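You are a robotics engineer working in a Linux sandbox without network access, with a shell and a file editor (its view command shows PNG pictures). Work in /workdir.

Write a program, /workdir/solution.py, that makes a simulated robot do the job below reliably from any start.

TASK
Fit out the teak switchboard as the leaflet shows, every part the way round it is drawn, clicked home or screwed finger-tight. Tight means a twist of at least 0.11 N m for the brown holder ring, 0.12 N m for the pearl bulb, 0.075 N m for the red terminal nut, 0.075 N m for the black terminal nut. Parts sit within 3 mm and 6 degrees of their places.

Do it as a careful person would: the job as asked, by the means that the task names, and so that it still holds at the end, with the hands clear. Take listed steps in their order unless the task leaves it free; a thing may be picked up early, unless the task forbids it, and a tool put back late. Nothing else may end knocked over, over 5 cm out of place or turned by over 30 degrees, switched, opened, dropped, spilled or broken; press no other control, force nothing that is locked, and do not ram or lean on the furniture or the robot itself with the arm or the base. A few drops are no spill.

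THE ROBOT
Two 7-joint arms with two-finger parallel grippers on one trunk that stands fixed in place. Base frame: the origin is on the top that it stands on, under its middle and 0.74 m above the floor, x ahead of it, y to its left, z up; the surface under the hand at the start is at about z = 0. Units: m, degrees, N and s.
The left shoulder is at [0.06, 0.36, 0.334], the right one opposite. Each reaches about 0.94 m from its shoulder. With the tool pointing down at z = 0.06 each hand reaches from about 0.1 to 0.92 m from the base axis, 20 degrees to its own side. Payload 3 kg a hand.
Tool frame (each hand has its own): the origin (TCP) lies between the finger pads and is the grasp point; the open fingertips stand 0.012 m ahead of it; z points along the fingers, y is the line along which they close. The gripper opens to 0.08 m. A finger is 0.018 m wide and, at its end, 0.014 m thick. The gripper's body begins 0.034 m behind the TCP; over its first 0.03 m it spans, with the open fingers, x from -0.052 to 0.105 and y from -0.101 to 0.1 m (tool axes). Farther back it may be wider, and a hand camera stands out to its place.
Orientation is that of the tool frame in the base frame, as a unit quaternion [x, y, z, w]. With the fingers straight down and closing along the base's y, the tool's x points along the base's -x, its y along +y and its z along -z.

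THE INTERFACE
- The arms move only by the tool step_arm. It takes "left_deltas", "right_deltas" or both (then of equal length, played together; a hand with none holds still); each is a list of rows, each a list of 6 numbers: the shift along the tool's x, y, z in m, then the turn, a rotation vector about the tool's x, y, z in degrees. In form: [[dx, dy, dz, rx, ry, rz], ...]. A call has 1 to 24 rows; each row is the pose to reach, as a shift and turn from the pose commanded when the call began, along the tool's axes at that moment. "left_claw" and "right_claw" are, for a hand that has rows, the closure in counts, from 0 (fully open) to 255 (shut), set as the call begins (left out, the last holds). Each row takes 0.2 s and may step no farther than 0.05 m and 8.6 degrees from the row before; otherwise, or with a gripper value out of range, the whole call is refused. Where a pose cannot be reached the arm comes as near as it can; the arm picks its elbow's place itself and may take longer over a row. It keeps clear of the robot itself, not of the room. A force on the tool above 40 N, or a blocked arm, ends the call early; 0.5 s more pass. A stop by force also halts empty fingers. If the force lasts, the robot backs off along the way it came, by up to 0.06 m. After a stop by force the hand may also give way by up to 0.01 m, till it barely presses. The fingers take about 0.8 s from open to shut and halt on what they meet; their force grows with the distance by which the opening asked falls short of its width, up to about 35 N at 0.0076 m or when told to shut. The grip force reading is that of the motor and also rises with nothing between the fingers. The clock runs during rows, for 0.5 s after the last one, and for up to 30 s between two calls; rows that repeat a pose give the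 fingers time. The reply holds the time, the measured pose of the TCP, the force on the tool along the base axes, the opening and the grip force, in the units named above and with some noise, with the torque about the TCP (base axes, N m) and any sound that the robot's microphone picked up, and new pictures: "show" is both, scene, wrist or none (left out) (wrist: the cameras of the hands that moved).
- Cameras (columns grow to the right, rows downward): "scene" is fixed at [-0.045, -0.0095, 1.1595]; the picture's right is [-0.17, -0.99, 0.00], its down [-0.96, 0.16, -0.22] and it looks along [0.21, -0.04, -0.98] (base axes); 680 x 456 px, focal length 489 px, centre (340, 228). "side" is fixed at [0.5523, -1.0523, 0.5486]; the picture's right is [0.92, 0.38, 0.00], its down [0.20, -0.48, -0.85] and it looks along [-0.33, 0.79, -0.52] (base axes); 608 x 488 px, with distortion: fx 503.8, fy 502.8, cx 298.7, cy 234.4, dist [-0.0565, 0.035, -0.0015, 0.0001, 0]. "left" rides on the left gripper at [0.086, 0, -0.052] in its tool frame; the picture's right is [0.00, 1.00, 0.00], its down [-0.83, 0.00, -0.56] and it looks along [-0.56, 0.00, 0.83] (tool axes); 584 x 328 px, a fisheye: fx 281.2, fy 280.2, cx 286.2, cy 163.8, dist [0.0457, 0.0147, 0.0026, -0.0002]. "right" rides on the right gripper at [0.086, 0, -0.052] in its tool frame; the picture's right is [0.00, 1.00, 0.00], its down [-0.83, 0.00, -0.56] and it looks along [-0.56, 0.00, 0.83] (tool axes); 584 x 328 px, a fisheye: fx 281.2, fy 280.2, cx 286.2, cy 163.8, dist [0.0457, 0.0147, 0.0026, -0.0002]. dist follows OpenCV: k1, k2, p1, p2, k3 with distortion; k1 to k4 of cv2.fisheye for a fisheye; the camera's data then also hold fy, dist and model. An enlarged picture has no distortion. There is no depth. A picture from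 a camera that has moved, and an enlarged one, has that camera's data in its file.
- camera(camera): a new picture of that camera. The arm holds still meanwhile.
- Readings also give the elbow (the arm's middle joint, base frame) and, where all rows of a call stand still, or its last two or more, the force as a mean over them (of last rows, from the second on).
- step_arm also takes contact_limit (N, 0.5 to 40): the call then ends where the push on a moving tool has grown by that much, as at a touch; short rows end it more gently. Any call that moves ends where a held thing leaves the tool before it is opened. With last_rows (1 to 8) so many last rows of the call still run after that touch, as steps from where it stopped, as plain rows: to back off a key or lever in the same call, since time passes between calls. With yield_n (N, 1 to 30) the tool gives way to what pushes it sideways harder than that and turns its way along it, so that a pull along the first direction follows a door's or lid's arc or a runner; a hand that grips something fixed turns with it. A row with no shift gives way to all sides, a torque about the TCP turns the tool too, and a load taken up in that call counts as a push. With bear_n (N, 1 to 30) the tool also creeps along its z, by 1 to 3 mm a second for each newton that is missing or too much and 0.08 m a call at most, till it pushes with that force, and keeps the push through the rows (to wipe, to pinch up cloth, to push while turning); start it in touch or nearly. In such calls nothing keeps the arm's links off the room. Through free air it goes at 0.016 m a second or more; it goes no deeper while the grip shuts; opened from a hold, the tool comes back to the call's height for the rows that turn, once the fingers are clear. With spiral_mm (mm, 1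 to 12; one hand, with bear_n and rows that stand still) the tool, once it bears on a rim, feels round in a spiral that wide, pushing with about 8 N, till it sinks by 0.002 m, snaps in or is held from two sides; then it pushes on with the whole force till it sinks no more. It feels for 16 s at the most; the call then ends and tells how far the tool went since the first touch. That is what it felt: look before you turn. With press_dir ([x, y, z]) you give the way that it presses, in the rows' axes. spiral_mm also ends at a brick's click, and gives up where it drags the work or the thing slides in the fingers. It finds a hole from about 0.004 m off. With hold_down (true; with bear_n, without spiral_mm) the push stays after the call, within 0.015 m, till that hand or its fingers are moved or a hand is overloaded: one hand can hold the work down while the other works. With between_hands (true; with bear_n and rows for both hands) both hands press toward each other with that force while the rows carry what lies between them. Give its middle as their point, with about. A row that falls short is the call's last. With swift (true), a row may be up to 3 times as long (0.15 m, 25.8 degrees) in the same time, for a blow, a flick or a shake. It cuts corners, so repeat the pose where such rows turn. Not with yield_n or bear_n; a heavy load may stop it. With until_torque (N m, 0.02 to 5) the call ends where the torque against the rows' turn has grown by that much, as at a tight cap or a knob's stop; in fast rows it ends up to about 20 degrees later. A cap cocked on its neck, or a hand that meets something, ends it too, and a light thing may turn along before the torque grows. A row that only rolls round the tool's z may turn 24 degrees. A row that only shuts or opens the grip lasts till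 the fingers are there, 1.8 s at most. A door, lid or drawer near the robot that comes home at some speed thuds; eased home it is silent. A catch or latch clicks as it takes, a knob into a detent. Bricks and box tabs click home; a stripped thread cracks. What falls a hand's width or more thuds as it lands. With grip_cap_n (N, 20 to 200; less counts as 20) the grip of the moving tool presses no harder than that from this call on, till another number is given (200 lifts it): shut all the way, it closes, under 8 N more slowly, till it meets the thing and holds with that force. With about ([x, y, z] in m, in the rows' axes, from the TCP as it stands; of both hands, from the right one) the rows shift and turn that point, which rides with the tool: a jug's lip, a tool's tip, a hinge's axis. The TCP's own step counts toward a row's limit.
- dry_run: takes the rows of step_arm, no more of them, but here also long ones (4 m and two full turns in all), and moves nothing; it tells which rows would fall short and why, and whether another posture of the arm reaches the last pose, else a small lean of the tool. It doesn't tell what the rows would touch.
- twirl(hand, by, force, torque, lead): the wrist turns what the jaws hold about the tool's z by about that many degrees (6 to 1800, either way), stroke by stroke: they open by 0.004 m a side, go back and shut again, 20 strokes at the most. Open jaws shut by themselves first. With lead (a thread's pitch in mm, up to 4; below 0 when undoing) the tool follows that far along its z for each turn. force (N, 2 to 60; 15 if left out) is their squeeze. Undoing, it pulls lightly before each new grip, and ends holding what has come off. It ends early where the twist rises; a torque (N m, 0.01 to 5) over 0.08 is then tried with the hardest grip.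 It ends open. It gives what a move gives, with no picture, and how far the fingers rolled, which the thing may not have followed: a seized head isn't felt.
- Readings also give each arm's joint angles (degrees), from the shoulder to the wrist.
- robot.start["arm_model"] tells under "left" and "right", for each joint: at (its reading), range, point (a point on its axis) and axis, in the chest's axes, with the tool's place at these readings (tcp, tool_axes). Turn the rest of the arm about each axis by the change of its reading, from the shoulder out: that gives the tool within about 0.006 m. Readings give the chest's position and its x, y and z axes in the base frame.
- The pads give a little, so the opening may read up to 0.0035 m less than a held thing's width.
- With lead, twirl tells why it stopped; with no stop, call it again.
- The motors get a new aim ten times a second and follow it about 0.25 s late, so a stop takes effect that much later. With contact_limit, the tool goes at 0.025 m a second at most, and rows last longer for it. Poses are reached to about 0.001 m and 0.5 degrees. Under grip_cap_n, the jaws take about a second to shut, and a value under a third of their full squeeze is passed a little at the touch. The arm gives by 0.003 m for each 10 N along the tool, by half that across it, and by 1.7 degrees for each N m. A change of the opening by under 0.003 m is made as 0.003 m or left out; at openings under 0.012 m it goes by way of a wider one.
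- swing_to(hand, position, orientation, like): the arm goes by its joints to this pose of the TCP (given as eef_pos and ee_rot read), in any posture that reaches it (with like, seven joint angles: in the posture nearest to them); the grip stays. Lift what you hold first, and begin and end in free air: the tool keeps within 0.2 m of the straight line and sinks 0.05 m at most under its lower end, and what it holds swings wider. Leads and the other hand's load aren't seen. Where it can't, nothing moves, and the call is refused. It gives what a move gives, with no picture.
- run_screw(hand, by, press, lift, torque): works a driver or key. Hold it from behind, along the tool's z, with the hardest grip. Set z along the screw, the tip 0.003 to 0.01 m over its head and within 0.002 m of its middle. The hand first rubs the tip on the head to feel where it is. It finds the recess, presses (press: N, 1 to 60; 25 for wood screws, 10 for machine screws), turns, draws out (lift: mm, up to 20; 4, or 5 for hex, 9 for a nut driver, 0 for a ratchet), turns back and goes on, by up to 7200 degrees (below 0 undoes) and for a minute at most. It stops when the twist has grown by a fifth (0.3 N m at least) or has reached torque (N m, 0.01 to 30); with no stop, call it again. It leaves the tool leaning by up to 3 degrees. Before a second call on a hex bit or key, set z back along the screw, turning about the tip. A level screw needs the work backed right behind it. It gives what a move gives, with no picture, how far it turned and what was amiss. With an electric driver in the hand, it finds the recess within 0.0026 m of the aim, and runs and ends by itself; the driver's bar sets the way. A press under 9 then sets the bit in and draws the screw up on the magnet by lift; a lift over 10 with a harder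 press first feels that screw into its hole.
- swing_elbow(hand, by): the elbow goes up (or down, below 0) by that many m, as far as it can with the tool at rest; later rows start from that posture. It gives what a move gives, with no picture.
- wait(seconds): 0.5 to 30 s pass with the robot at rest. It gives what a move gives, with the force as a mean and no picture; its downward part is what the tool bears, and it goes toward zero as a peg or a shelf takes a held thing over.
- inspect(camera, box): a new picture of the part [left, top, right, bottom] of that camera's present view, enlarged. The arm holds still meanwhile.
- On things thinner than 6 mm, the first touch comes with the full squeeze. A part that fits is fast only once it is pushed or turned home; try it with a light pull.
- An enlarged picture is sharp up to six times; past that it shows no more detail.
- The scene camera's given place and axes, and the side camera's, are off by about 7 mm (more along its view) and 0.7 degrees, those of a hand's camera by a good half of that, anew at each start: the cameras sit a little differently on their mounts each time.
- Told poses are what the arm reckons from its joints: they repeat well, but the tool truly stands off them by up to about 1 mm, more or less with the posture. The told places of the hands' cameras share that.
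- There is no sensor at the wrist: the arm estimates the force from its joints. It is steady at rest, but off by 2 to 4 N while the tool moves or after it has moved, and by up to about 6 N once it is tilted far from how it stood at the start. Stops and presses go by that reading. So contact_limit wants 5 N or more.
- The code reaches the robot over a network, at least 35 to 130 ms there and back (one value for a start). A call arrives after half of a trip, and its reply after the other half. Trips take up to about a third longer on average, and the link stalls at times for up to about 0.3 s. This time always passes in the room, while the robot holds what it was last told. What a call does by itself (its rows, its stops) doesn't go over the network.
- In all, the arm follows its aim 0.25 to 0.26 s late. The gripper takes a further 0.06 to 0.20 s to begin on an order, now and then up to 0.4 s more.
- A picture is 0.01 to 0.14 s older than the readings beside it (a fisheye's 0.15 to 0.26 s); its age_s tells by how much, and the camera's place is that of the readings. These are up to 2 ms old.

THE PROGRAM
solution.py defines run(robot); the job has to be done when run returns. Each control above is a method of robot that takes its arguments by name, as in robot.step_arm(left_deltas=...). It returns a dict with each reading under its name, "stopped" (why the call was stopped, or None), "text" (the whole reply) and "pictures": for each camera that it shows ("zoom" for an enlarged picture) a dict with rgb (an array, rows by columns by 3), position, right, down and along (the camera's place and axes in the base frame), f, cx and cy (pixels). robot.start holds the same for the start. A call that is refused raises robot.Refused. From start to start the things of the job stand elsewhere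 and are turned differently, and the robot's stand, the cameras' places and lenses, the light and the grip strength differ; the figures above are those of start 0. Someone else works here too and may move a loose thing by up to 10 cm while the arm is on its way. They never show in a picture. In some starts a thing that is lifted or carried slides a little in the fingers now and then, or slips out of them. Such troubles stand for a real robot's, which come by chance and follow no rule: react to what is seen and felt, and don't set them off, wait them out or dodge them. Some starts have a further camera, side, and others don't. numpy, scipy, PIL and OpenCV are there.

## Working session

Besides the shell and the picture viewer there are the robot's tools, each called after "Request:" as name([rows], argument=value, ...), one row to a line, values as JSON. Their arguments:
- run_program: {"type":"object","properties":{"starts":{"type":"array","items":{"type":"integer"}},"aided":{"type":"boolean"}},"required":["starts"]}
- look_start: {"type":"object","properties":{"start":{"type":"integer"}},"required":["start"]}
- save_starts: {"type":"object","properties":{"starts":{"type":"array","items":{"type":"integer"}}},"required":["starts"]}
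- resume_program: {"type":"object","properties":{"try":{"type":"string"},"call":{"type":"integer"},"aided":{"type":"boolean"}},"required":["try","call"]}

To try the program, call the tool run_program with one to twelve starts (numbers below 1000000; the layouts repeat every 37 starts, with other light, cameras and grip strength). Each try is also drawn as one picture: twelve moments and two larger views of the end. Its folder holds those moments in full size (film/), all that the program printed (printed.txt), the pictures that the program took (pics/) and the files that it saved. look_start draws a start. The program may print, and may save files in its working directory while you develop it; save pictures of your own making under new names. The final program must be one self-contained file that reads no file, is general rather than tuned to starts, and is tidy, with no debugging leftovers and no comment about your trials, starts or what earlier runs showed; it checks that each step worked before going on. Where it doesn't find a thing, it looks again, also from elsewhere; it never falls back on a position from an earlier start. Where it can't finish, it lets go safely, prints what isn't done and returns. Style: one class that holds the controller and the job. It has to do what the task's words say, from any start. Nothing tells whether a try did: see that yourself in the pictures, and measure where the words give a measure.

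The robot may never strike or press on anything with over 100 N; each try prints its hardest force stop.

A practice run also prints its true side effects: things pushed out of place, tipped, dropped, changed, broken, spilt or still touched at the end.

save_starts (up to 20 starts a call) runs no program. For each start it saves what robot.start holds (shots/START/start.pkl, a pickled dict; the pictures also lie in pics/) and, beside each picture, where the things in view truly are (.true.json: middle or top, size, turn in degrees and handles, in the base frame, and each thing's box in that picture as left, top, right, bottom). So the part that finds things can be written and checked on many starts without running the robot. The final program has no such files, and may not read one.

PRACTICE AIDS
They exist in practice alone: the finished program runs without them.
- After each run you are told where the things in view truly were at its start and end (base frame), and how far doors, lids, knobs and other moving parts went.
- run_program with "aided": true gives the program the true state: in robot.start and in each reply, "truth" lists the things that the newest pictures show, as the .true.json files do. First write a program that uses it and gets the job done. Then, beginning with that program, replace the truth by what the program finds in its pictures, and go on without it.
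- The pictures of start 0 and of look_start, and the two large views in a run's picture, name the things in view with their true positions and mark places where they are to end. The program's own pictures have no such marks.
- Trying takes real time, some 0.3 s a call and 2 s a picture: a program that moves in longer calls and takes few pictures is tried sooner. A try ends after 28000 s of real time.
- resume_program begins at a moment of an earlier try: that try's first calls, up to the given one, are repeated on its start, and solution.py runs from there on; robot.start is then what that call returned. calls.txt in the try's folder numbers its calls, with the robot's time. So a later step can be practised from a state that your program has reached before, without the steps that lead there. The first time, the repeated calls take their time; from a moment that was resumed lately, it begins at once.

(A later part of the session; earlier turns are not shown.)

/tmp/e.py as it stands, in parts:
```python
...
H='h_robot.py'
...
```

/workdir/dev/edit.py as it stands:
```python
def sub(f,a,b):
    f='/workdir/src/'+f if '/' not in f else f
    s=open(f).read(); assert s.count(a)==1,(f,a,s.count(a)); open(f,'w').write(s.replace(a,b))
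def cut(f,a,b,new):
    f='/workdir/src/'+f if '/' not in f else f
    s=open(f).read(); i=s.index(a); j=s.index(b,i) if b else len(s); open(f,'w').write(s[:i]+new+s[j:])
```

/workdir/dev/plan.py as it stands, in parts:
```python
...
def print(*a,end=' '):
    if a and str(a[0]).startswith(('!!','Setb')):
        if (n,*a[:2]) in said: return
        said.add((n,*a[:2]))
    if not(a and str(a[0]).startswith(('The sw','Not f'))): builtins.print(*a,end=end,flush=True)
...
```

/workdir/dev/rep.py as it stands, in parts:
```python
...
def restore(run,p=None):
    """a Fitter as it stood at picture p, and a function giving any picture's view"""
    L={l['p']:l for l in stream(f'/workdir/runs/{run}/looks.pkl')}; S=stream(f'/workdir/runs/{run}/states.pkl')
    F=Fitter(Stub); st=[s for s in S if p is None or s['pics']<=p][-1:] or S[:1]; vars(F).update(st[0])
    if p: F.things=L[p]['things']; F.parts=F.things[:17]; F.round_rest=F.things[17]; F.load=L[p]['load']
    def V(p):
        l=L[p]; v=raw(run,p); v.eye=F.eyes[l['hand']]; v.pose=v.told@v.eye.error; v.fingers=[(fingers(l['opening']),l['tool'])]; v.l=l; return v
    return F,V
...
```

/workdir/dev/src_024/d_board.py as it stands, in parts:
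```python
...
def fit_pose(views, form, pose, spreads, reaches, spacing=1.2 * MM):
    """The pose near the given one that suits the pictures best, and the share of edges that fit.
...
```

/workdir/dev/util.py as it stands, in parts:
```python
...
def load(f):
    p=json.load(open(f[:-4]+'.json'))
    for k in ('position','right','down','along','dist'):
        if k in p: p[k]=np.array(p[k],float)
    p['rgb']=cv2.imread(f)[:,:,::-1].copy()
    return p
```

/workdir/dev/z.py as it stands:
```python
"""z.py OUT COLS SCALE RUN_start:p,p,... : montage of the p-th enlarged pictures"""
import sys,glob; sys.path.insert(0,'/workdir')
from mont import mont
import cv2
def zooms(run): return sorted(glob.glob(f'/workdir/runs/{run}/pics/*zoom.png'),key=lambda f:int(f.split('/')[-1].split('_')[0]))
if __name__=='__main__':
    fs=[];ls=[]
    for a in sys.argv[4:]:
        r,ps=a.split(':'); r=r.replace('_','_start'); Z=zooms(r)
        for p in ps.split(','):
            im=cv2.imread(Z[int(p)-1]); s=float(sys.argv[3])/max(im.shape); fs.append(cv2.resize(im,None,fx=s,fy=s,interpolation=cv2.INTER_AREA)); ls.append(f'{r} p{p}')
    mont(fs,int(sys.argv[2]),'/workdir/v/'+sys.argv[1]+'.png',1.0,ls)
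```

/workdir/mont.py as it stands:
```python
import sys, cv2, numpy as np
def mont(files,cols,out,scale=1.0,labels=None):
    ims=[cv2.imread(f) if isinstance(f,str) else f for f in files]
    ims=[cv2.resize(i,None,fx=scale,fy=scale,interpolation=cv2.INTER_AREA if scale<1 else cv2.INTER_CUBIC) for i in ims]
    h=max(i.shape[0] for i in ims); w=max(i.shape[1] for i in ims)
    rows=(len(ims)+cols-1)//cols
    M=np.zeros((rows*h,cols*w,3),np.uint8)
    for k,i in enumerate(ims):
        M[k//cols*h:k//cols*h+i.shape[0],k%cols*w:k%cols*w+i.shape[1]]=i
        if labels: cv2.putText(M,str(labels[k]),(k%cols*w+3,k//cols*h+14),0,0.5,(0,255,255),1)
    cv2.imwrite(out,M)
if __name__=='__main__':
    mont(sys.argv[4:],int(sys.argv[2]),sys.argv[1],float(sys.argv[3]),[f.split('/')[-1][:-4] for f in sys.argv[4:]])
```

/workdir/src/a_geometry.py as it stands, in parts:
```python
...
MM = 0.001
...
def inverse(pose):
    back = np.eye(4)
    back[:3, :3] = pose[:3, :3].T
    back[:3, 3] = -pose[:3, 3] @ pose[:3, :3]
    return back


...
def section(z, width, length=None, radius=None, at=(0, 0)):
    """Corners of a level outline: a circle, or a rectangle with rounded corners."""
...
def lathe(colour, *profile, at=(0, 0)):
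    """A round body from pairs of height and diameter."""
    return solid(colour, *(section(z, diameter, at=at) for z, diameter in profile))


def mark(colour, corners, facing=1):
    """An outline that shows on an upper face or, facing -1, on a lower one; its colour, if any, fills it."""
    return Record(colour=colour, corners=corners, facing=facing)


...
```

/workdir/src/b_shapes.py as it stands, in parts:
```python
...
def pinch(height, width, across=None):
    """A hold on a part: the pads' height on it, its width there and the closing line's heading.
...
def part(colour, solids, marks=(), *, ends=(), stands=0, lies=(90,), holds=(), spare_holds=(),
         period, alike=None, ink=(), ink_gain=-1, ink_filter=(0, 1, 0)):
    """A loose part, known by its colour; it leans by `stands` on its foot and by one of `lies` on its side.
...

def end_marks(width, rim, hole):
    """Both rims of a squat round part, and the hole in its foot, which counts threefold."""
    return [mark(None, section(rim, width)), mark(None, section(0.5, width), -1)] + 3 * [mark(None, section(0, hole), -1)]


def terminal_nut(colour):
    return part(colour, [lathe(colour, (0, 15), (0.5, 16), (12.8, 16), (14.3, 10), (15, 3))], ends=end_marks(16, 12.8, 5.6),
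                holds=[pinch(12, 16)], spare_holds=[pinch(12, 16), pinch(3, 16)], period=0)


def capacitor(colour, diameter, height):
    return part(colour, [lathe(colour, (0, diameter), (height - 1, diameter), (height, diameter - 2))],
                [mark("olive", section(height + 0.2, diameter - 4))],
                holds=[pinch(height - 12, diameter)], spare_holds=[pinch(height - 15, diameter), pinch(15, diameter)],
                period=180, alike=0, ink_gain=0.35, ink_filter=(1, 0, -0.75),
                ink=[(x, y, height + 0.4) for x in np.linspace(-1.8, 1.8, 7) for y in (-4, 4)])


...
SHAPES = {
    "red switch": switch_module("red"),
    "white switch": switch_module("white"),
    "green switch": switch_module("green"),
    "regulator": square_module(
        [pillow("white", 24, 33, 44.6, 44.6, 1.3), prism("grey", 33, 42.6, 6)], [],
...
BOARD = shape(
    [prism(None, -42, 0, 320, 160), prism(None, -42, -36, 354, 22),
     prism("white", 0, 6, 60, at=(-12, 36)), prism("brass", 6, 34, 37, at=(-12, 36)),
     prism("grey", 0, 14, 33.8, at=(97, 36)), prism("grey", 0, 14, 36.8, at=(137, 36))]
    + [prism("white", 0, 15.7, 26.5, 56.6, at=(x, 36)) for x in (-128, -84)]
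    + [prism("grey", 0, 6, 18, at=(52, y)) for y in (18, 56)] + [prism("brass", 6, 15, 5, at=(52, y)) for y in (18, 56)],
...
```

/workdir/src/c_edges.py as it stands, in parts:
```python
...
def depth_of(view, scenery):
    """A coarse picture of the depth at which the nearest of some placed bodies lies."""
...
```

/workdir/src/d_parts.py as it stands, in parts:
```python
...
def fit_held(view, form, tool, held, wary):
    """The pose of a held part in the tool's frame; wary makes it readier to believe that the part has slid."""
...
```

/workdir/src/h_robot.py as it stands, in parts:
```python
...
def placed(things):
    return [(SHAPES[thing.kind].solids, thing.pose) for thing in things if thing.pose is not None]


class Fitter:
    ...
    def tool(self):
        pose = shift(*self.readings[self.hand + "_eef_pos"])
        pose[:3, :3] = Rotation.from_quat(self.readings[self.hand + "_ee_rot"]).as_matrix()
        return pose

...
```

View /workdir/v/a.png

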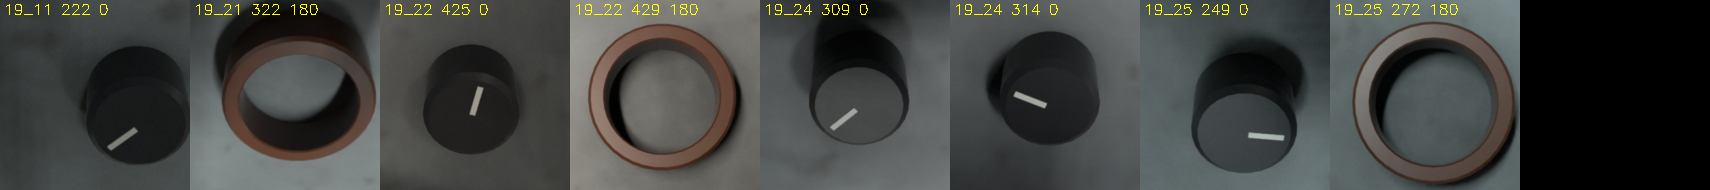

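```bash
cd /workdir; python - <<'E'
exec(open('/workdir/dev/edit.py').read())
cut('b_shapes.py','def end_marks','def capacitor','''def terminal_nut(colour):
    rims = [mark(None, section(12.8, 16)), mark(None, section(0.5, 16), -1)]
    hole = 3 * [mark(None, section(0, 5.6), -1)]        # it counts threefold, as little else tells the ends apart
    return part(colour, [lathe(colour, (0, 15), (0.5, 16), (12.8, 16), (14.3, 10), (15, 3))], ends=rims + hole,
                holds=[pinch(12, 16)], spare_holds=[pinch(12, 16), pinch(3, 16)], period=0)


''')
E
grep -n "PICK\|Setback\|hunt" runs/024_start383/log.txt | cut -c1-150 | sed -n 2,32p; echo; grep -n -A48 "PICK blue pilot" runs/024_start390/log.txt | grep -v "^[0-9]*-   rest" | cut -c1-170 | head -100
```

```text
4:[94 p20 144s] PICK red switch right move 3.0 cpu 27
15:[112 p25 191s] PICK red switch left fit 0.8 cpu 28
26:[139 p29 244s] PICK white switch left move 5.5 cpu 29
36:[158 p34 274s] PICK white switch left fit 0.4 cpu 30
43:Setback: the white switch slipped out of the fingers.
44:[229 p53 359s] hunt 61s white switch:0.67@[ 286 -136   52]/87
45:[229 p53 359s] PICK white switch left move 9.0 cpu 95
56:Setback: the right hand did not get through: stopped in row 4 (right hand): the force on the tool passed its limit at 43 N (the readings are from a
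61:[271 p58 474s] PICK white switch left fit 0.9 cpu 100
75:[300 p62 529s] PICK green switch left move 2.8 cpu 101
86:[317 p67 552s] PICK green switch left fit 0.6 cpu 102
97:[333 p71 577s] PICK regulator right move 2.0 cpu 103
105:Setback: the regulator is not where it seemed to be.
106:[410 p90 680s] hunt 1s regulator:0.84@[ 384 -619   21]/0
107:[410 p90 680s] PICK regulator right move 1.9 cpu 108
120:[439 p95 740s] PICK regulator left fit 0.8 cpu 110
135:[466 p99 797s] PICK outlet right move 2.7 cpu 111
144:[489 p103 840s] hunt 0s holder ring:NONE
149:[494 p104 848s] PICK outlet left fit 0.8 cpu 113
150:[508 p105 878s] hunt 0s holder ring:NONE
164:[521 p108 900s] PICK fuse carrier left move 3.2 cpu 115
165:[524 p109 903s] hunt 0s holder ring:NONE
172:[534 p112 915s] hunt 0s holder ring:NONE
177:[539 p113 923s] PICK fuse carrier right fit 0.7 cpu 117
178:[552 p114 953s] hunt 0s holder ring:NONE
189:[566 p117 973s] PICK fuse carrier right fit 2.5 cpu 117
190:[569 p118 978s] hunt 0s holder ring:NONE
201:[582 p121 998s] PICK orange pilot light left fit 3.1 cpu 118
202:[595 p122 1027s] hunt 0s holder ring:NONE
213:[610 p125 1049s] PICK blue pilot light left fit 0.2 cpu 119
214:[613 p126 1051s] hunt 0s holder ring:NONE

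118:[279 p57 476s] PICK blue pilot light right move 1.7 cpu 36
119-[282 p58 480s] hunt 0s red nut:NONE
121-[283 p59 480s]   measured 
123-[286 p60 482s]   measured 
125-[286 p60 482s]   measured 
126-[289 p60 488s]   took right 19.8 lean 18 [  55   24   27  132    0   40 -142]
127-[293 p61 498s] hunt 0s red nut:NONE
128-   held [-2.5 -0.1 -1.2] 0.9 0.98
129-[294 p62 498s]   load 
130-[296 p62 504s]   let go [ 530.2 -455.3    0. ] off [ 1.1 -0.1  1.5] [  -7   27    3  135   93    4 -111]
131:[298 p62 507s] PICK blue pilot light right fit 0.3 cpu 38
132-[301 p63 509s] hunt 0s red nut:NONE
134-[302 p64 509s]   measured 
136-[304 p65 511s]   measured 
137-[307 p65 517s]   took right 19.5 lean 0 [ 17  21 -25 139  22  22 -57]
138-   held [ 0.8 -0.6 -0.4] 0.1 0.82
139-[310 p66 522s]   load 
140-   board [-0.3 -0.2] 0.66
141-[312 p66 541s]    step_arm bear it sank and bears again, or is held from two sides []  [289.2  44.7  64.3] 19.8
142-[313 p66 544s]    step_arm bear  []  [289.8  45.2  63.4] 19.8
143-[314 p66 547s]    step_arm bear  []  [289.6  45.   63.8] 19.8
144-[315 p66 548s]    step_arm  the force on the tool changed by as much as was asked []  [289.7  41.9  67.9] 19.8
145-   held [-0.1 -0.9 -3.3] 2.3 0.6
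146-[318 p67 550s]   load 
147-   board [-0.   2.2] 0.74
148-[320 p67 558s]    step_arm bear it sank and bears again, or is held from two sides []  [290.2  36.7  58.4] 19.8
149-[321 p67 561s]    step_arm bear  []  [290.5  36.9  58.2] 19.8
150-[322 p67 564s]    step_arm bear  []  [290.5  37.   58.2] 19.8
151-   held [-0.6 -0.4 -0.1] -0.1 0.51
152-[326 p68 568s]   load 
153-   board [-0.3  0.9] 0.66
154-[328 p68 574s]    step_arm bear it sank and bears again, or is held from two sides []  [290.7  30.5  57.9] 19.8
155-[329 p68 577s]    step_arm bear  []  [290.6  30.5  57.7] 19.8
156-[330 p68 580s]    step_arm bear  []  [290.6  30.5  57.8] 19.8
157-[330 p68 580s]   let go [290.5  29.   18.8] off [0.7 1.4 2.7] [ 58  18   1 144  -4  18 -27]
158-[334 p68 585s]    step_arm  the force on the tool changed by as much as was asked []  [291.4  29.9  74.8] 0.0
159-[335 p68 586s]    step_arm bear the force on the tool passed its limit at 40 N (the readings are from after the stop) []  [290.9  30.5  74. ] 1.9
160-[336 p68 588s]    step_arm bear  []  [290.9  31.4  73.5] 0.0
161-[339 p68 592s]    step_arm  the force on the tool changed by as much as was asked []  [290.8  29.3  74.7] 0.0
162-[340 p68 595s]    step_arm bear  []  [291.4  31.4  72.8] 0.6
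163-[341 p68 598s]    step_arm bear  []  [290.6  31.   73.7] 0.0
164-Setback: the blue pilot light does not click home.
165:[342 p68 600s] PICK blue pilot light left fit 1.2 cpu 39
166-[355 p69 627s] hunt 0s red nut:0.60@[ 288 -478    7]/0
168-[356 p70 627s]   measured 
170-[359 p71 630s]   measured 
171-[362 p71 635s]   took left 19.8 lean 0 [ 48   7   6 155  -2  17 -33]
172-   held [-0.1 -0.1 -0.2] -0.3 0.41
173-[365 p72 637s]   load 
174-   board [ 0.  -0.4] 0.83
175-[367 p72 649s]    step_arm bear it sank and bears again, or is held from two sides []  [290.1  30.8  54.7] 19.8
176-[368 p72 653s]    step_arm bear  []  [290.1  30.8  54.5] 19.8
177-[369 p72 655s]    step_arm bear  []  [290.1  30.8  54.7] 19.8
178-[369 p72 655s]   let go [290.2  27.1  18.8] off [ 0.   3.2 -0.5] [ 47  13   6 154  -6  10 -30]
179-[373 p72 660s]    step_arm  the force on the tool changed by as much as was asked []  [290.3  27.3  75.4] 0.0
180-[374 p72 664s]    step_arm bear  []  [290.8  27.1  74.6] 0.0
181-[375 p72 666s]    step_arm bear  []  [290.8  27.2  75. ] 0.0
182-[378 p72 669s]    step_arm  the force on the tool changed by as much as was asked []  [289.7  27.   75.4] 0.0
183-[379 p72 673s]    step_arm bear  []  [289.9  26.8  74.9] 0.0
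184-[380 p72 675s]    step_arm bear  []  [289.9  27.   75.3] 0.0
185-Setback: the blue pilot light does not click home.
186:[381 p72 677s] PICK blue pilot light right fit 6.2 cpu 42
188-[395 p74 705s]   measured 
190-[398 p75 710s]   measured 
191-[401 p75 715s]   took right 19.8 lean 0 [ 51  12   7 146  -4  21 -41]
192-   held [-0.9 -0.2 -0.2] -0.2 0.45
193-[404 p76 717s]   load 
194-   board [-0.6  2.1] 0.91
195-[406 p76 728s]    step_arm bear it sank and bears again, or is held from two sides []  [288.8  30.9  54.6] 19.5
196-[407 p76 731s]    step_arm bear  []  [288.8  30.9  54.6] 19.5
197-[408 p76 734s]    step_arm bear  []  [288.8  30.8  54.6] 19.5
198-[408 p76 734s]   let go [290.1  30.2  18.8] off [-1.3  0.6 -0.6] [ 53  18   5 145  -5  16 -40]
199-[412 p76 739s]    step_arm  the force on the tool changed by as much as was asked []  [290.1  30.4  74.6] 0.0
200-[413 p76 742s]    step_arm bear  []  [290.5  31.   73.6] 0.0
201-[414 p76 745s]    step_arm bear  []  [290.3  31.   74.1] 0.0
202-[417 p76 748s]    step_arm  the force on the tool changed by as much as was asked []  [290.4  30.9  74.1] 0.0
203-[418 p76 751s]    step_arm bear  []  [290.5  31.7  73.2] 0.0
204-[419 p76 754s]    step_arm bear  []  [290.5  31.8  73.7] 0.0
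205-Setback: the blue pilot light does not click home.
206:[420 p76 756s] PICK blue pilot light left fit 6.3 cpu 47
208-[434 p78 786s]   measured 
210-[437 p79 790s]   measured 
211-[440 p79 796s]   took left 19.5 lean 0 [ 50   6   4 155  -2  17 -48]
212-   held [ 2.8 -0.5 -1.3] -8.4 0.53
213-[443 p80 798s]   load 
214-Setback: the blue pilot light has shifted in the fingers.
215-   held [ 0.7 -0.4  0.1] -0.1 0.26
216-[448 p82 804s]   load 
217-[450 p82 809s]   let go [530.6 279.7   0. ] off [ 0.3 -0.  -0.2] [ 27  25 -14 136  -3  22 -58]
218:[452 p82 812s] PICK blue pilot light left fit 0.9 cpu 52
219-[455 p83 814s] hunt 0s blue pilot light:0.52@[543 253  18]/0
220-Setback: the blue pilot light has moved.
221:[455 p83 814s] PICK blue pilot light left fit 0.9 cpu 53
223-Setback: the blue pilot light is not where it seemed to be.
224-[517 p101 883s] hunt 1s blue pilot light:0.71@[552 231   9]/84
225:[517 p101 883s] PICK blue pilot light left move 5.6 cpu 58
228-[532 p103 917s]   measured 
230-[536 p104 921s]   measured 
232-[536 p104 921s]   measured 
233-[539 p104 926s]   took left 19.8 lean 30 [  11   23    0  136   91   22 -136]
```

```bash
cd /workdir; sed -n 95,117p runs/024_start390/log.txt | cut -c1-170; sed -n 234,275p runs/024_start390/log.txt | grep -v "^   rest" | cut -c1-170; python dev/z.py a 4 420 024_390:65,66,67,68,70,72,74,80
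```

```text
[248 p50 425s] hunt 0s red nut:NONE
   rest [-1.1  0.7] 0 0.95
[249 p51 425s]   measured 
   rest [-0.7 -0.1] 0 0.79
[252 p52 427s]   measured 
[255 p52 433s]   took right 39.4 lean 0 [ 67  16   8 145  -7  18 -94]
   held [-1.  -0.3 -0.3] 0.8 0.87
[258 p53 439s]   load 
   board [-0.5  2.1] 0.87
[260 p53 445s]    step_arm bear it sank and bears again, or is held from two sides ['heard: snap']  [365.9   6.   76.9] 39.4
[260 p53 445s]   let go [366.3   6.2  41.8] off [-0.1  0.7  0.4] [ 50  17   0 141   1  20 -40]
[262 p53 448s] PICK orange pilot light right fit 1.4 cpu 35
[265 p54 452s] hunt 0s red nut:NONE
   rest [2.1 0.7] 0 0.91
[266 p55 452s]   measured 
   rest [0.5 0.1] 0 0.98
[268 p56 454s]   measured 
[271 p56 460s]   took right 19.5 lean 0 [ 62  33 -13 113  13  33  54]
   held [ 0.8 -0.4 -0.7] 0.5 0.88
[275 p57 467s]   load 
   board [-1.4  1.6] 0.95
[277 p57 472s]    step_arm bear it sank and bears again, or is held from two sides ['heard: snap']  [287.8  63.7  55. ] 19.5
[277 p57 472s]   let go [289.4  62.7  18.8] off [-0.6  0.6  0.5] [ 58  21   3 140  -3  18 -70]
   held [-1.8  0.2 -0.4] 0.5 0.86
[543 p106 931s]   load 
[545 p106 936s]   let go [530.7 399.7   0. ] off [-0.2  0.1 -0.6] [ 45  38 -34 130 -47  43 -32]
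[547 p106 939s] PICK blue pilot light left fit 1.0 cpu 60
[551 p108 943s]   measured 
[553 p109 945s]   measured 
[556 p109 950s]   took left 19.5 lean 0 [ 21  19 -22 141  19  22 -63]
   held [-0.5  0.3 -0.1] -0.2 0.86
[559 p110 955s]   load 
   board [ 0.3 -0.3] 0.82
[561 p110 961s]    step_arm bear it sank and bears again, or is held from two sides ['heard: snap']  [290.6  27.1  54.3] 19.5
[561 p110 961s]   let go [290.5  27.2  18.8] off [ 0.6 -0.5 -0.8] [ 56  14  -1 153   1  12 -20]
[563 p110 964s] PICK red nut right move 5.0 cpu 74
[576 p112 1002s]   measured 
[582 p113 1021s]   measured 
[582 p113 1021s]   measured 
[585 p113 1026s]   took right 14.6 lean 21 [  -3    4  -24  167   37   28 -169]
   held [-1.4 -0.  -0. ] 0.1 0.9
[589 p115 1033s]   load 
[591 p115 1038s]   let go [ 530.2 -455.3    0. ] off [ 0.3 -0.5  0.7] [ -15   28    6  135   76   14 -129]
[593 p115 1041s] PICK red nut right fit 0.3 cpu 88
[597 p117 1042s]   measured 
[599 p118 1045s]   measured 
[602 p118 1050s]   took right 14.6 lean 0 [  7  23 -16 139  19  19 -55]
   held [ 0.9 -0.1 -0.1] -0.0 0.99
[606 p119 1057s]   load 
   board [0.4 0.1] 0.64
[608 p119 1060s]    step_arm  the force on the tool changed by as much as was asked []  [ 387.  -131.2   71.9] 14.6
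[609 p119 1067s]    step_arm bear it sank and bears again, or is held from two sides []  [ 383.6 -130.7   67.9] 14.3
[610 p119 1129s]    twirl   [] 1170.0 [ 386.  -131.3   63.8] 24.5
[611 p119 1207s]    twirl  the twist at the wrist rose to the torque asked for [] 969.0 [ 385.7 -131.6   61.7] 24.5
[612 p119 1209s] PICK black nut left fit 1.7 cpu 89
[626 p121 1237s]   measured 
```

View /workdir/v/a.png

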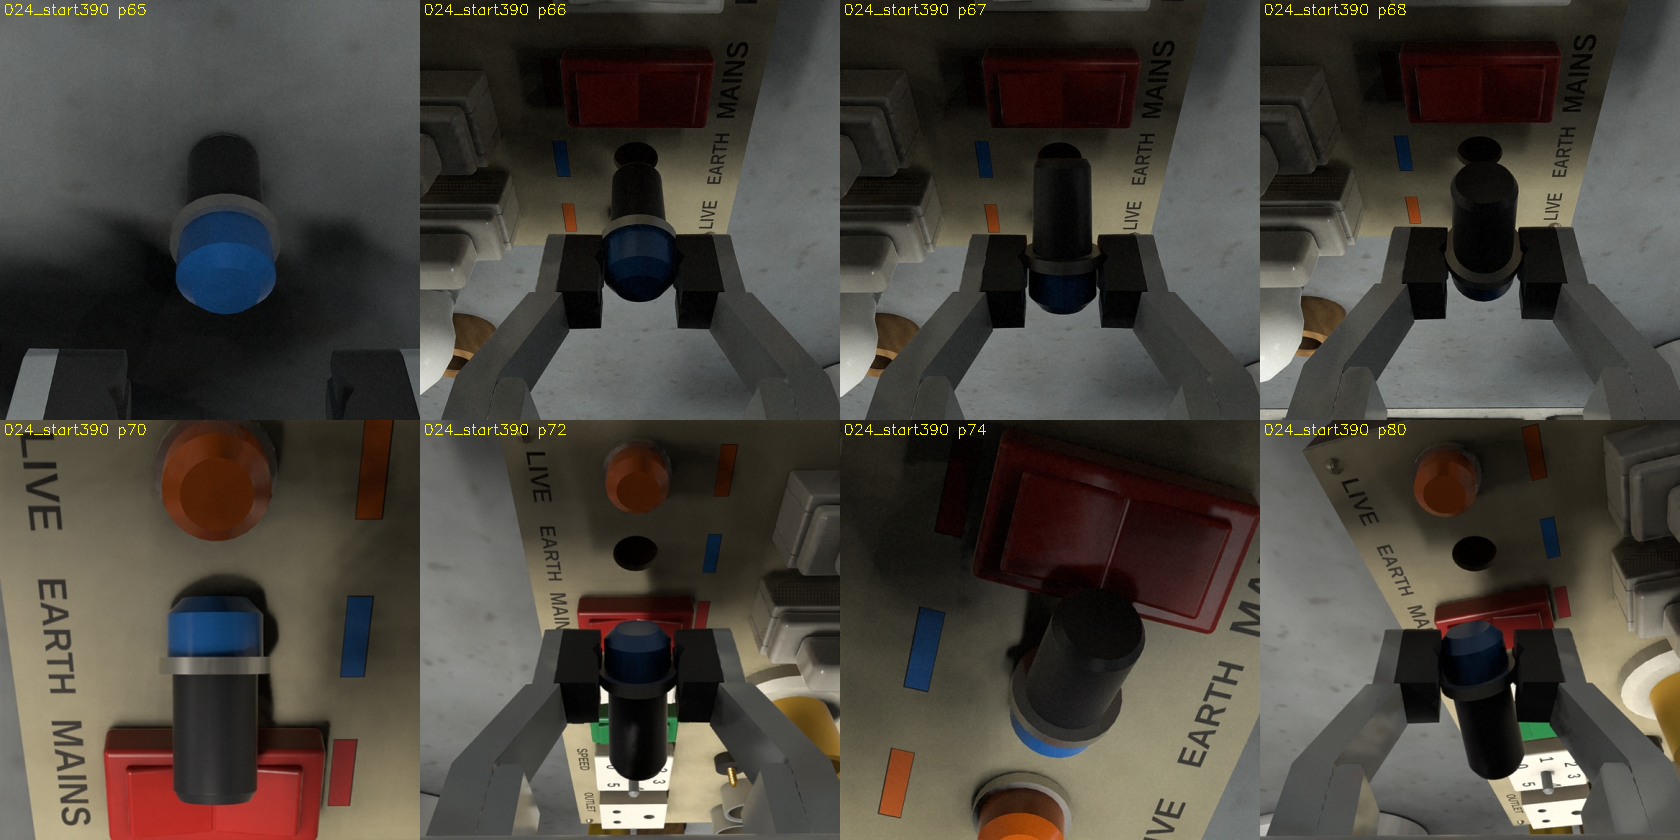

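```bash
cd /workdir; cat src/d_board.py | sed -n 1,40p; cat > dev/aims.py <<'E'
"""collect aiming views -> dev/aims.pkl"""
exec(open('/workdir/dev/rep.py').read())
out=[]
for run in sorted(os.listdir('/workdir/runs')):
    if run[:3] not in ('023','024'): continue
    F,V=restore(run,30); L=open(f'/workdir/runs/{run}/log.txt').read().split('\n')
    for i,l in enumerate(L):
        m=re.match(r'\s+board \[(.*)\] (.*)',l)
        if not m or 'load' not in L[i-1]: continue
        p=int(re.match(r'\[\d+ p(\d+)',L[i-1])[1]); v=V(p); end=None; n=0
        for k in L[i+1:i+12]:
            if 'held' in k[:10] or 'PICK' in k or 'Setback' in k or 'let go' in k: break
            n+='bear' in k
            if 'snap' in k or 'torque asked' in k: end=np.array(re.findall(r'\[([-\d. ]+)\] [\d.]+$',k)[0].split(),float)*MM
        out.append(Record(run=run,p=p,end=end,bears=n,old=np.array(m[1].split(),float),sup=float(m[2]),held=float(L[i-2].split()[-1]),kind=v.l['load'].thing.kind))
pickle.dump(out,open('/workdir/dev/aims.pkl','wb')); print(len(out))
for k in sorted({o.kind for o in out}): print(k,np.percentile([o.held for o in out if o.kind==k],[0,5,25,50]),np.percentile([o.sup for o in out if o.kind==k],[0,5,25,50]),sum(o.end is None for o in out if o.kind==k))
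print([(o.run[9:],o.p,o.kind,o.bears) for o in out if o.end is None])
E
python dev/aims.py
```

```text
# ---------------------------------------------------------------- finding the board and the leaflet

def glimpse(view, points):
    """The pixels of points of the base frame, and which of them the view shows."""
    ahead = carry(inverse(view.pose), points)
    pixels = project(view, ahead)
    return pixels, (pixels > 0).all(-1) & (pixels < view.size - 1).all(-1) & (ahead[..., 2] > 0.02)


def mosaic(views, images, points):
    """The mean of what one image per view holds at a grid of points."""
    total = count = 1e-6
    for view, image in zip(views, images):
        pixels, shown = glimpse(view, points)
        total, count = total + shown * sample(image, pixels), count + shown
    return (total / (count + 1e-3)).astype(np.float32)


def fit_pose(views, form, pose, spreads, reaches, spacing=1.2 * MM):
    """The pose near the given one that suits the pictures best, and the share of edges that fit.

    The spreads (mm and degrees) go by the shape's own axes; the reaches are in mm.
    """
    def moved(numbers):
        return pose @ about(form.middle, shift(*numbers[:3] * MM) @ turn(*numbers[3:]))

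    numbers, support = fit_edges(views, form, lambda numbers, view: inverse(view.pose) @ moved(numbers),
                                 np.maximum(spreads, 1e-3), np.array(reaches) * MM, spacing)
    return moved(numbers), support


def find_board(views):
    """The pose of the board, by the cream colour and then the edges of its face plate."""
    cell = 5 * MM
    grid = np.moveaxis(np.mgrid[0:0.8:cell, -0.7:0.7:cell, BOARD_HEIGHT:1][..., 0], 0, -1)
    colours = (cv2.split(np.float32(view.rgb)) for view in views)
    cream = mosaic(views, ((np.minimum(red, green) - blue) / (green + 60) for red, green, blue in colours), grid)
    cream = np.clip(cream - np.median(cream), 0, 0.12)
    guesses = []
    for angle in range(0, 180, 3):
410
black nut [0.81 0.91 0.98 1.  ] [0.71 0.71 0.81 0.82] 0
blue capacitor [0.82 0.82 0.85 0.86] [0.47 0.68 0.87 0.91] 0
blue pilot light [0.41 0.48 0.81 0.84] [0.65 0.66 0.86 0.89] 7
bulb [0.74 0.74 0.81 0.82] [0.7  0.7  0.75 0.78] 0
fuse carrier [0.69 0.78 0.81 0.86] [0.45 0.66 0.81 0.89] 0
green switch [0.65 0.71 0.86 0.87] [0.56 0.84 0.87 0.89] 0
grey capacitor [0.74 0.79 0.81 0.86] [0.66 0.78 0.83 0.86] 0
holder ring [0.74 0.79 0.83 0.87] [0.54 0.58 0.72 0.79] 1
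knob [0.9  0.91 0.97 1.  ] [0.51 0.57 0.81 0.85] 0
orange pilot light [0.77 0.8  0.84 0.85] [0.67 0.72 0.91 0.95] 0
outlet [0.83 0.89 0.93 0.94] [0.6  0.72 0.85 0.88] 0
red nut [0.66 0.89 0.97 1.  ] [0.64 0.74 0.82 0.84] 3
red switch [0.86 0.86 0.88 0.88] [0.79 0.81 0.87 0.93] 0
regulator [0.9  0.91 0.94 0.94] [0.36 0.52 0.87 0.88] 0
tester [0.84 0.9  0.94 0.96] [0.57 0.58 0.87 0.92] 0
white switch [0.85 0.85 0.86 0.87] [0.7  0.74 0.84 0.89] 0
[('370', 90, 'blue pilot light', 1), ('370', 91, 'blue pilot light', 3), ('380', 111, 'red nut', 1), ('380', 112, 'red nut', 1), ('380', 113, 'red nut', 1), ('390', 66, 'blue pilot light', 3), ('390', 67, 'blue pilot light', 3), ('390', 68, 'blue pilot light', 3), ('390', 72, 'blue pilot light', 3), ('390', 76, 'blue pilot light', 3), ('390', 174, 'holder ring', 1)]
```

```bash
cd /workdir; cat > dev/t_aims.py <<'E'
exec(open('/workdir/dev/rep.py').read())
A=pickle.load(open('/workdir/dev/aims.pkl','rb')); runs=sorted({o.run for o in A})[int(sys.argv[1])::2]; R=[]
for run in runs:
    F,V=restore(run,30)
    for o in A:
        if o.run!=run: continue
        v=V(o.p); l=v.l; load=l['load']; board=F.eyes[l['hand']].board
        v.depth=depth_of(v,v.fingers+[(SHAPES[o.kind].solids,l['tool']@inverse(load.grasp))]+placed(l['things']))
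        o.fits=[fit_pose([v],BOARD,board,s,r) for s,r in (((1,1,0,0,0,0),(2,1.5,1)),((2,2,0,0,0,0),(3.5,3,2,1.5,1)),((2,2,1,0,0,.3),(3.5,3,2,1.5,1)))]
        o.fits=[(((p-board)@load.goal)[:2,3]/MM,s) for p,s in o.fits]
        v.depth=depth_of(v,F.fixtures+v.fingers+placed(l['things']))
        held,s=fit_held(v,SHAPES[o.kind],l['tool'],inverse(load.square),False)
        o.true=None if o.end is None else (o.end+l['tool'][:3,:3]@held[:3,3]-(board@load.goal)[:3,3])[:2]/MM
        o.hand=l['hand']; R.append(o)
pickle.dump(R,open(f'/tmp/aims{sys.argv[1]}.pkl','wb'))
E
time (for i in 0 1; do OMP_NUM_THREADS=1 python dev/t_aims.py $i & done; wait)
cat > /tmp/c.py <<'E'
exec(open('/workdir/dev/rep.py').read())
R=sum((pickle.load(open(f'/tmp/aims{i}.pkl','rb')) for i in (0,1)),[])
G=[o for o in R if o.true is not None and o.bears==1 and 'nut' not in o.kind]
print('none',np.percentile([np.linalg.norm(o.true) for o in G],[50,90,97,100]))
for i in range(3): print(i,np.percentile([np.linalg.norm(o.true-o.fits[i][0]*(o.fits[i][1]>.5)) for o in G],[50,90,97,100]),np.percentile([o.fits[i][1] for o in R],[0,2,10,50]))
for o in R:
    if np.linalg.norm(o.fits[0][0]*(o.fits[0][1]>.5)-o.fits[1][0])>.6 or (o.end is None and 'pilot' in o.kind): print(o.run[9:],o.p,o.hand,o.kind,*(f'{a} {b:.2f}' for a,b in o.fits),o.true)
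E
python /tmp/c.py
```

```text
none [0.79 1.74 2.33 3.57]
0 [0.61 1.46 1.91 3.19] [0.37 0.57 0.73 0.88]
1 [0.63 1.63 2.29 3.18] [0.37 0.57 0.72 0.87]
2 [0.64 1.75 2.37 3.52] [0.57 0.67 0.77 0.88]
370 86 left orange pilot light [ 0.16 -0.03] 0.92 [0.14 1.87] 0.74 [0.19 2.13] 0.73 [ 0.33 -0.63]
370 90 left blue pilot light [0.04 0.03] 0.93 [0.04 0.03] 0.93 [0.05 0.35] 0.90 None
370 91 left blue pilot light [0.07 0.05] 0.93 [0.07 0.05] 0.93 [0.09 0.29] 0.91 None
372 134 left orange pilot light [0.2  0.01] 0.87 [0.19 2.04] 0.79 [0.3  2.01] 0.77 [ 0.36 -0.93]
372 173 left tester [-0.85  0.51] 0.80 [-2.01  0.55] 0.72 [-2.02  0.49] 0.83 [-0.53  0.45]
374 67 left orange pilot light [0.56 0.4 ] 0.91 [0.55 2.35] 0.76 [0.54 2.24] 0.77 [ 0.92 -0.64]
382 70 right red nut [-0.05 -0.26] 0.83 [ 1.76 -0.72] 0.59 [ 0.75 -0.53] 0.74 [ 0.74 -0.48]
383 125 left orange pilot light [-0.06 -1.  ] 0.90 [-0.05  1.01] 0.77 [-0.16  0.98] 0.78 [-0.5  -1.66]
386 106 left tester [1.04 0.18] 0.82 [2.15 0.19] 0.72 [3.32 0.97] 0.92 [1.6  0.32]
389 57 left orange pilot light [-0.11  0.02] 0.71 [-0.7   1.24] 0.59 [-0.84  1.59] 0.68 [-0.29 -0.56]
394 110 right knob [-0.37  0.31] 0.85 [-1.59  0.26] 0.54 [-1.97  0.42] 0.86 [-0.26  0.1 ]
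371 90 right red nut [-0.88 -0.09] 0.84 [ 1.03 -0.72] 0.58 [ 1.72 -1.09] 0.66 [ 1.31 -0.49]
373 231 right blue capacitor [-0.16 -0.35] 0.47 [ 1.31 -0.24] 0.48 [-0.21 -0.51] 0.88 [-0.13  1.2 ]
375 56 left blue pilot light [0.14 0.14] 0.83 [0.12 1.22] 0.68 [0.12 1.3 ] 0.68 [ 0.19 -0.55]
379 76 left blue pilot light [ 0.29 -0.16] 0.91 [0.26 0.97] 0.79 [0.29 1.01] 0.80 [ 0.82 -1.34]
379 119 right holder ring [-0.35  0.43] 0.78 [0.86 0.24] 0.61 [0.94 0.19] 0.61 [-0.72  0.75]
385 86 left orange pilot light [-0.3   0.38] 0.85 [-0.31  2.27] 0.72 [-0.28  2.36] 0.70 [-0.52  0.01]
385 142 left knob [0.25 0.02] 0.80 [ 0.23 -1.93] 0.71 [ 1.48 -2.7 ] 0.75 [0.27 0.28]
381 61 left blue pilot light [ 0.22 -0.04] 0.91 [0.21 1.08] 0.77 [0.21 1.11] 0.79 [ 0.46 -1.29]
387 112 right outlet [ 0.13 -0.1 ] 0.79 [-1.18 -0.09] 0.60 [-0.94 -0.34] 0.57 [ 0.2  -0.24]
390 66 right blue pilot light [-0.25 -0.25] 0.66 [-0.19  2.38] 0.84 [-0.33  1.75] 0.92 None
390 67 right blue pilot light [-0.02  2.24] 0.75 [-0.02  2.24] 0.75 [-0.2   1.56] 0.91 None
390 68 right blue pilot light [-0.28  0.88] 0.67 [-0.17  2.26] 0.83 [-0.31  1.56] 0.90 None
390 72 left blue pilot light [ 0.01 -0.45] 0.83 [ 0.01 -0.45] 0.83 [-0.05 -0.01] 0.84 None
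390 76 right blue pilot light [-0.63  2.1 ] 0.91 [-0.63  2.12] 0.92 [-0.62  1.67] 0.94 None
390 174 right holder ring [-0.06  0.54] 0.56 [-1.28  0.76] 0.73 [-1.1   0.69] 0.73 None
390 175 right holder ring [-0.17  0.71] 0.53 [-1.37  0.81] 0.72 [-1.18  0.72] 0.73 [0.37 0.43]
392 80 right red nut [-0.29 -0.04] 0.81 [ 1.71 -0.54] 0.57 [ 1.18 -0.46] 0.61 [1.77 0.65]
395 41 right regulator [-0.39 -0.08] 0.50 [-1.25 -0.2 ] 0.64 [0.06 0.  ] 0.87 [-0.16 -0.08]
395 49 left fuse carrier [-0.33 -0.73] 0.44 [-0.37 -1.15] 0.47 [-0.3  -1.48] 0.78 [ 0.51 -2.55]
real	0m29.655s
user	0m57.670s
sys	0m0.610s
```

```bash
cd /workdir; sed -i 's/for s,r in (((1,1,0.*/for s in ((1,1,0,0,0,0),(1,1,.5,0,0,0),(1,1,.3,.1,.1,.2)) for r in ((2,1.5,1),(3.5,3,2,1.5,1))]/' dev/t_aims.py
for i in 0 1; do OMP_NUM_THREADS=1 python dev/t_aims.py $i & done; wait
cat > /tmp/c.py <<'E'
exec(open('/workdir/dev/rep.py').read())
R=sum((pickle.load(open(f'/tmp/aims{i}.pkl','rb')) for i in (0,1)),[])
for G in ([o for o in R if o.true is not None and o.bears==1 and 'nut' not in o.kind],[o for o in R if o.true is not None and o.bears==1 and 'pilot' in o.kind]):
  for c in ((0,),(0,1),(2,),(2,3),(4,),(4,5)):
    B=[max((o.fits[i] for i in c),key=lambda f:f[1]) for o in G]
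    print(c,np.percentile([np.linalg.norm(o.true-b[0]*(b[1]>.5)) for o,b in zip(G,B)],[50,75,90,97,100]),np.percentile([b[1] for b in B],[0,2,10,50]))
for k in sorted({o.kind for o in R}):
    E=np.array([o.true-o.fits[0][0] for o in R if o.kind==k and o.true is not None]); print(k,E.mean(0),E.std(0))
E
python /tmp/c.py; grep -n -B3 -A22 " p90 .*load" runs/023_start370/log.txt | cut -c1-170;  grep -n -B1 -A14 " p174 .*load" runs/024_start390/log.txt | cut -c1-170; python dev/z.py a 4 420 023_370:90,91 024_390:174,175
```

```text
(0,) [0.61 0.94 1.46 1.91 3.19] [0.44 0.6  0.77 0.89]
(0, 1) [0.61 0.97 1.49 1.91 3.18] [0.47 0.63 0.77 0.89]
(2,) [0.62 1.01 1.53 2.02 3.47] [0.4  0.62 0.77 0.89]
(2, 3) [0.63 1.02 1.53 2.02 3.47] [0.46 0.65 0.77 0.89]
(4,) [0.62 1.04 1.55 1.97 3.69] [0.59 0.73 0.81 0.89]
(4, 5) [0.62 1.06 1.56 1.97 3.69] [0.61 0.74 0.81 0.89]
(0,) [0.79 1.1  1.27 1.31 1.77] [0.65 0.67 0.83 0.91]
(0, 1) [0.8  1.12 1.28 1.31 1.77] [0.66 0.7  0.83 0.91]
(2,) [0.94 1.22 1.32 1.51 1.92] [0.76 0.76 0.82 0.9 ]
(2, 3) [0.94 1.22 1.32 1.51 1.92] [0.76 0.76 0.82 0.9 ]
(4,) [0.95 1.23 1.37 1.47 1.94] [0.76 0.76 0.82 0.91]
(4, 5) [0.95 1.25 1.4  1.74 1.94] [0.76 0.76 0.82 0.91]
black nut [ 0.54 -0.24] [0.99 0.6 ]
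blue capacitor [ 0.15 -0.23] [0.56 1.67]
blue pilot light [0.06 0.17] [0.3  0.94]
bulb [0.39 0.03] [0.65 0.42]
fuse carrier [-0.02 -0.09] [0.48 0.58]
green switch [0.09 0.16] [0.22 0.55]
grey capacitor [ 0.24 -0.07] [0.6  1.08]
holder ring [ 0.09 -0.12] [0.65 0.36]
knob [0.23 0.16] [0.44 0.47]
orange pilot light [-0.31  0.12] [0.39 0.6 ]
outlet [-0.03  0.09] [0.35 0.34]
red nut [ 0.5  -0.18] [1.16 0.33]
red switch [ 0.03 -0.03] [0.23 0.46]
regulator [ 0.07 -0.03] [0.3  0.37]
tester [ 0.49 -0.05] [0.62 0.39]
white switch [0.09 0.01] [0.25 0.52]
147-[440 p89 752s]   measured 
148-[443 p89 758s]   took left 19.4 lean 0 [ 39  10   0 154   0  14 -49]
149-   held [-0.8 -0.4 -0.5] -0.4 0.86
150:[446 p90 760s]   load 
151-   board [0. 0.] 0.93
152-[448 p90 780s]    step_arm bear  []  [339.2 -19.8  75.6] 19.4
153-   held [-1.7 -0.5 -3. ] 6.9 0.87
154-[452 p91 783s]   load 
155-   board [0.1 0.1] 0.93
156-[454 p91 789s]    step_arm bear the force on the tool passed its limit at 40 N (the readings are from after the stop) []  [340.5 -21.2  55.4] 19.4
157-[455 p91 792s]    step_arm bear  []  [340.5 -21.2  55.3] 19.4
158-[456 p91 795s]    step_arm bear  []  [340.5 -21.2  55.3] 19.4
159-[456 p91 795s]   let go [339.8 -22.   18.8] off [ 0.3 -0.7  3.3] [ 41  20  11 144   3   9 -41]
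160-[460 p91 800s]    step_arm  the force on the tool changed by as much as was asked []  [340.2 -22.   71.2] 0.0
161-[461 p91 804s]    step_arm bear  ['heard: snap']  [340.2 -21.9  68.2] 0.0
162-[462 p91 806s]    step_arm bear  []  [339.9 -21.7  68.5] 0.0
163-[463 p91 808s] PICK red nut right fit 1.3 cpu 49
164-   rest [ 0.4 -0.3] 0 1.0
165-[476 p93 834s]   measured 
166-   rest [-0.3  0.3] 0 1.0
167-[478 p94 836s]   measured 
168-[481 p94 842s]   took right 14.9 lean 0 [  0  22   1 138  -1  19 -41]
169-   held [-0.8  0.4 -0.3] -0.1 1.0
170-[485 p95 849s]   load 
171-   board [0.4 0.3] 0.82
172-[487 p95 852s]    step_arm  the force on the tool changed by as much as was asked []  [ 436.8 -182.5   68.5] 14.4
406-   held [ 1.2 -0.2  0.1] 0.6 0.83
407:[881 p174 1784s]   load 
408-   board [-0.1  0.5] 0.57
409-[883 p174 1787s]    step_arm  the force on the tool changed by as much as was asked []  [365.1 -67.4  90.1] 48.0
410-[884 p174 1790s]    step_arm bear it sank and bears again, or is held from two sides []  [363.8 -67.1  75. ] 48.0
411-   held [ 2.1 -0.3 -0.6] -2.4 0.83
412-[887 p175 1792s]   load 
413-   board [-0.2  0.7] 0.54
414-[889 p175 1796s]    step_arm  the force on the tool changed by as much as was asked []  [363.6 -66.8  76.4] 48.0
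415-[890 p175 1810s]    step_arm bear it sank and bears again, or is held from two sides []  [363.4 -66.7  72.4] 47.7
416-[893 p175 1888s]    twirl  the twist at the wrist rose to the torque asked for [] 1060.0 [365.9 -67.5  66.5] 72.5
417-[894 p175 1890s] PICK bulb right fit 0.6 cpu 105
418-   rest [-0.3  2.7] 0 0.87
419-[898 p177 1892s]   measured 
420-   rest [0.1 0.7] 0 0.85
421-[900 p178 1894s]   measured 
```

View /workdir/v/a.png

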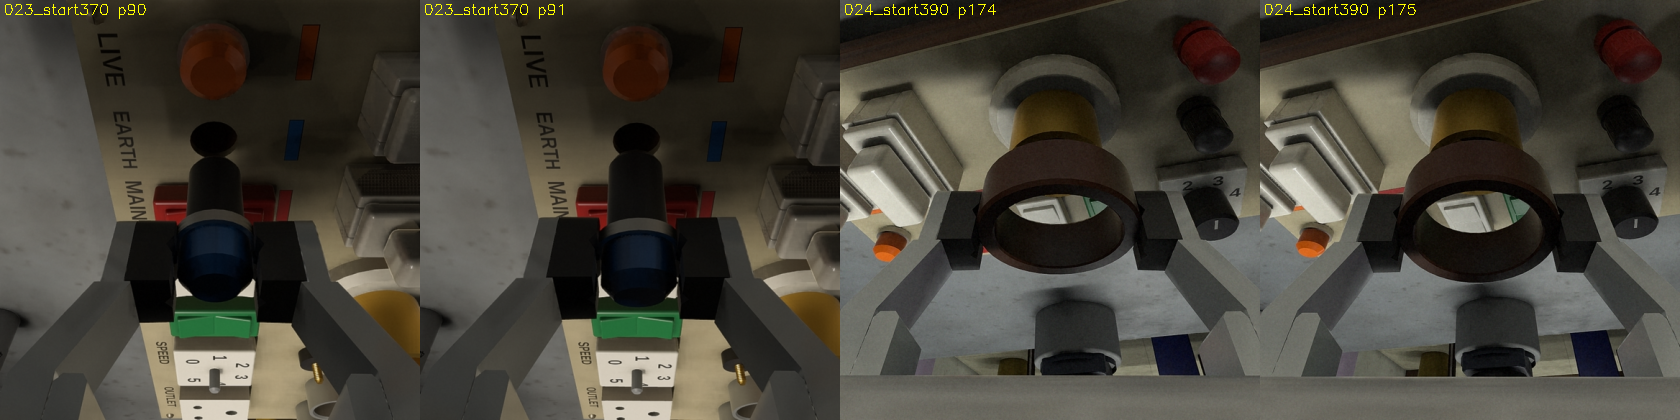

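```bash
cd /workdir; sed -i "s/o.hand=l\['hand'\]; R.append(o)/o.hand=l['hand']; o.tool=l['tool']; o.dheld=(held-inverse(load.square))[:3,3]\/MM; o.swing=rotation_vector(held@load.square)[1]; R.append(o)/" dev/t_aims.py; sed -i 's/for s in ((1,1,0,0,0,0),(1,1,.5,0,0,0),(1,1,.3,.1,.1,.2))/for s in ((1,1,0,0,0,0),)/' dev/t_aims.py
for i in 0 1; do OMP_NUM_THREADS=1 python dev/t_aims.py $i & done; wait
cat > /tmp/c.py <<'E'
exec(open('/workdir/dev/rep.py').read())
R=sum((pickle.load(open(f'/tmp/aims{i}.pkl','rb')) for i in (0,1)),[])
for k in sorted({o.kind for o in R}):
    G=[o for o in R if o.kind==k and o.true is not None]
    E=np.array([(o.true-max(o.fits,key=lambda f:f[1])[0])@o.tool[:2,:2] for o in G]); H=np.array([[*o.dheld,o.swing] for o in G]); B=np.array([max(o.fits,key=lambda f:f[1])[0]@o.tool[:2,:2] for o in G])
    print(f'{k:20}',E.mean(0),E.std(0),'held',H.mean(0),H.std(0),'board',B.mean(0))
E
python /tmp/c.py
```

```text
black nut            [ 0.89 -0.04] [0.89 0.33] held [ 0.54  0.01 -0.2  -0.13] [0.7  0.31 0.14 0.06] board [-0.14 -0.07]
blue capacitor       [-1.67  0.19] [0.45 0.46] held [-0.66  0.11  0.17 -1.26] [0.63 0.4  0.33 0.4 ] board [-0.07 -0.12]
blue pilot light     [-0.89  0.09] [0.37 0.27] held [-0.4   0.04 -0.01 -0.17] [0.51 0.43 0.31 0.11] board [-0.16 -0.05]
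bulb                 [-0.17 -0.14] [0.75 0.37] held [-0.53  0.17  0.23 -0.26] [0.7  0.33 0.34 0.31] board [-0.19 -0.06]
fuse carrier         [-0.26  0.04] [0.64 0.27] held [-0.   -0.01  0.63  0.34] [0.62 0.4  1.16 0.39] board [-0.1  -0.07]
green switch         [-0.12  0.06] [0.55 0.23] held [-0.09  0.15  0.42  0.24] [0.83 0.51 0.34 0.35] board [-0.06 -0.02]
grey capacitor       [-1.15  0.  ] [0.45 0.27] held [-0.68  0.12  0.23 -0.76] [0.67 0.44 0.32 0.48] board [-0.23 -0.09]
holder ring          [-0.14 -0.09] [0.75 0.32] held [-0.41  0.12  0.54 -0.48] [0.62 0.38 1.13 0.48] board [-0.15 -0.06]
knob                 [-0.04  0.07] [0.52 0.47] held [ 0.2   0.05 -0.02 -0.12] [0.57 0.47 0.24 0.11] board [ 0.1 -0.1]
orange pilot light   [-0.7  -0.02] [0.28 0.31] held [-0.27 -0.02 -0.07 -0.13] [0.65 0.59 0.3  0.18] board [-0.18 -0.07]
outlet               [-0.02 -0.01] [0.42 0.26] held [-0.21  0.05  0.56 -0.14] [0.65 0.44 0.93 0.19] board [-0.22 -0.1 ]
red nut              [ 0.88 -0.12] [0.93 0.27] held [ 0.76  0.09 -0.01 -0.19] [0.91 0.31 0.64 0.41] board [-0.01  0.04]
red switch           [-0.26 -0.01] [0.38 0.23] held [-0.34  0.15  0.86  0.19] [0.44 0.56 1.59 0.34] board [-0.23  0.09]
regulator            [-0.2  -0.08] [0.31 0.37] held [-0.27  0.12  0.8   0.05] [0.56 0.46 1.37 0.22] board [0.05 0.01]
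tester               [-0.01  0.01] [0.8  0.39] held [-0.08  0.16  0.4   0.93] [0.72 0.43 0.4  0.53] board [ 0.12 -0.07]
white switch         [-0.41 -0.  ] [0.33 0.27] held [-0.54  0.09  0.57 -0.31] [0.48 0.45 0.8  0.25] board [-0.27 -0.06]
```

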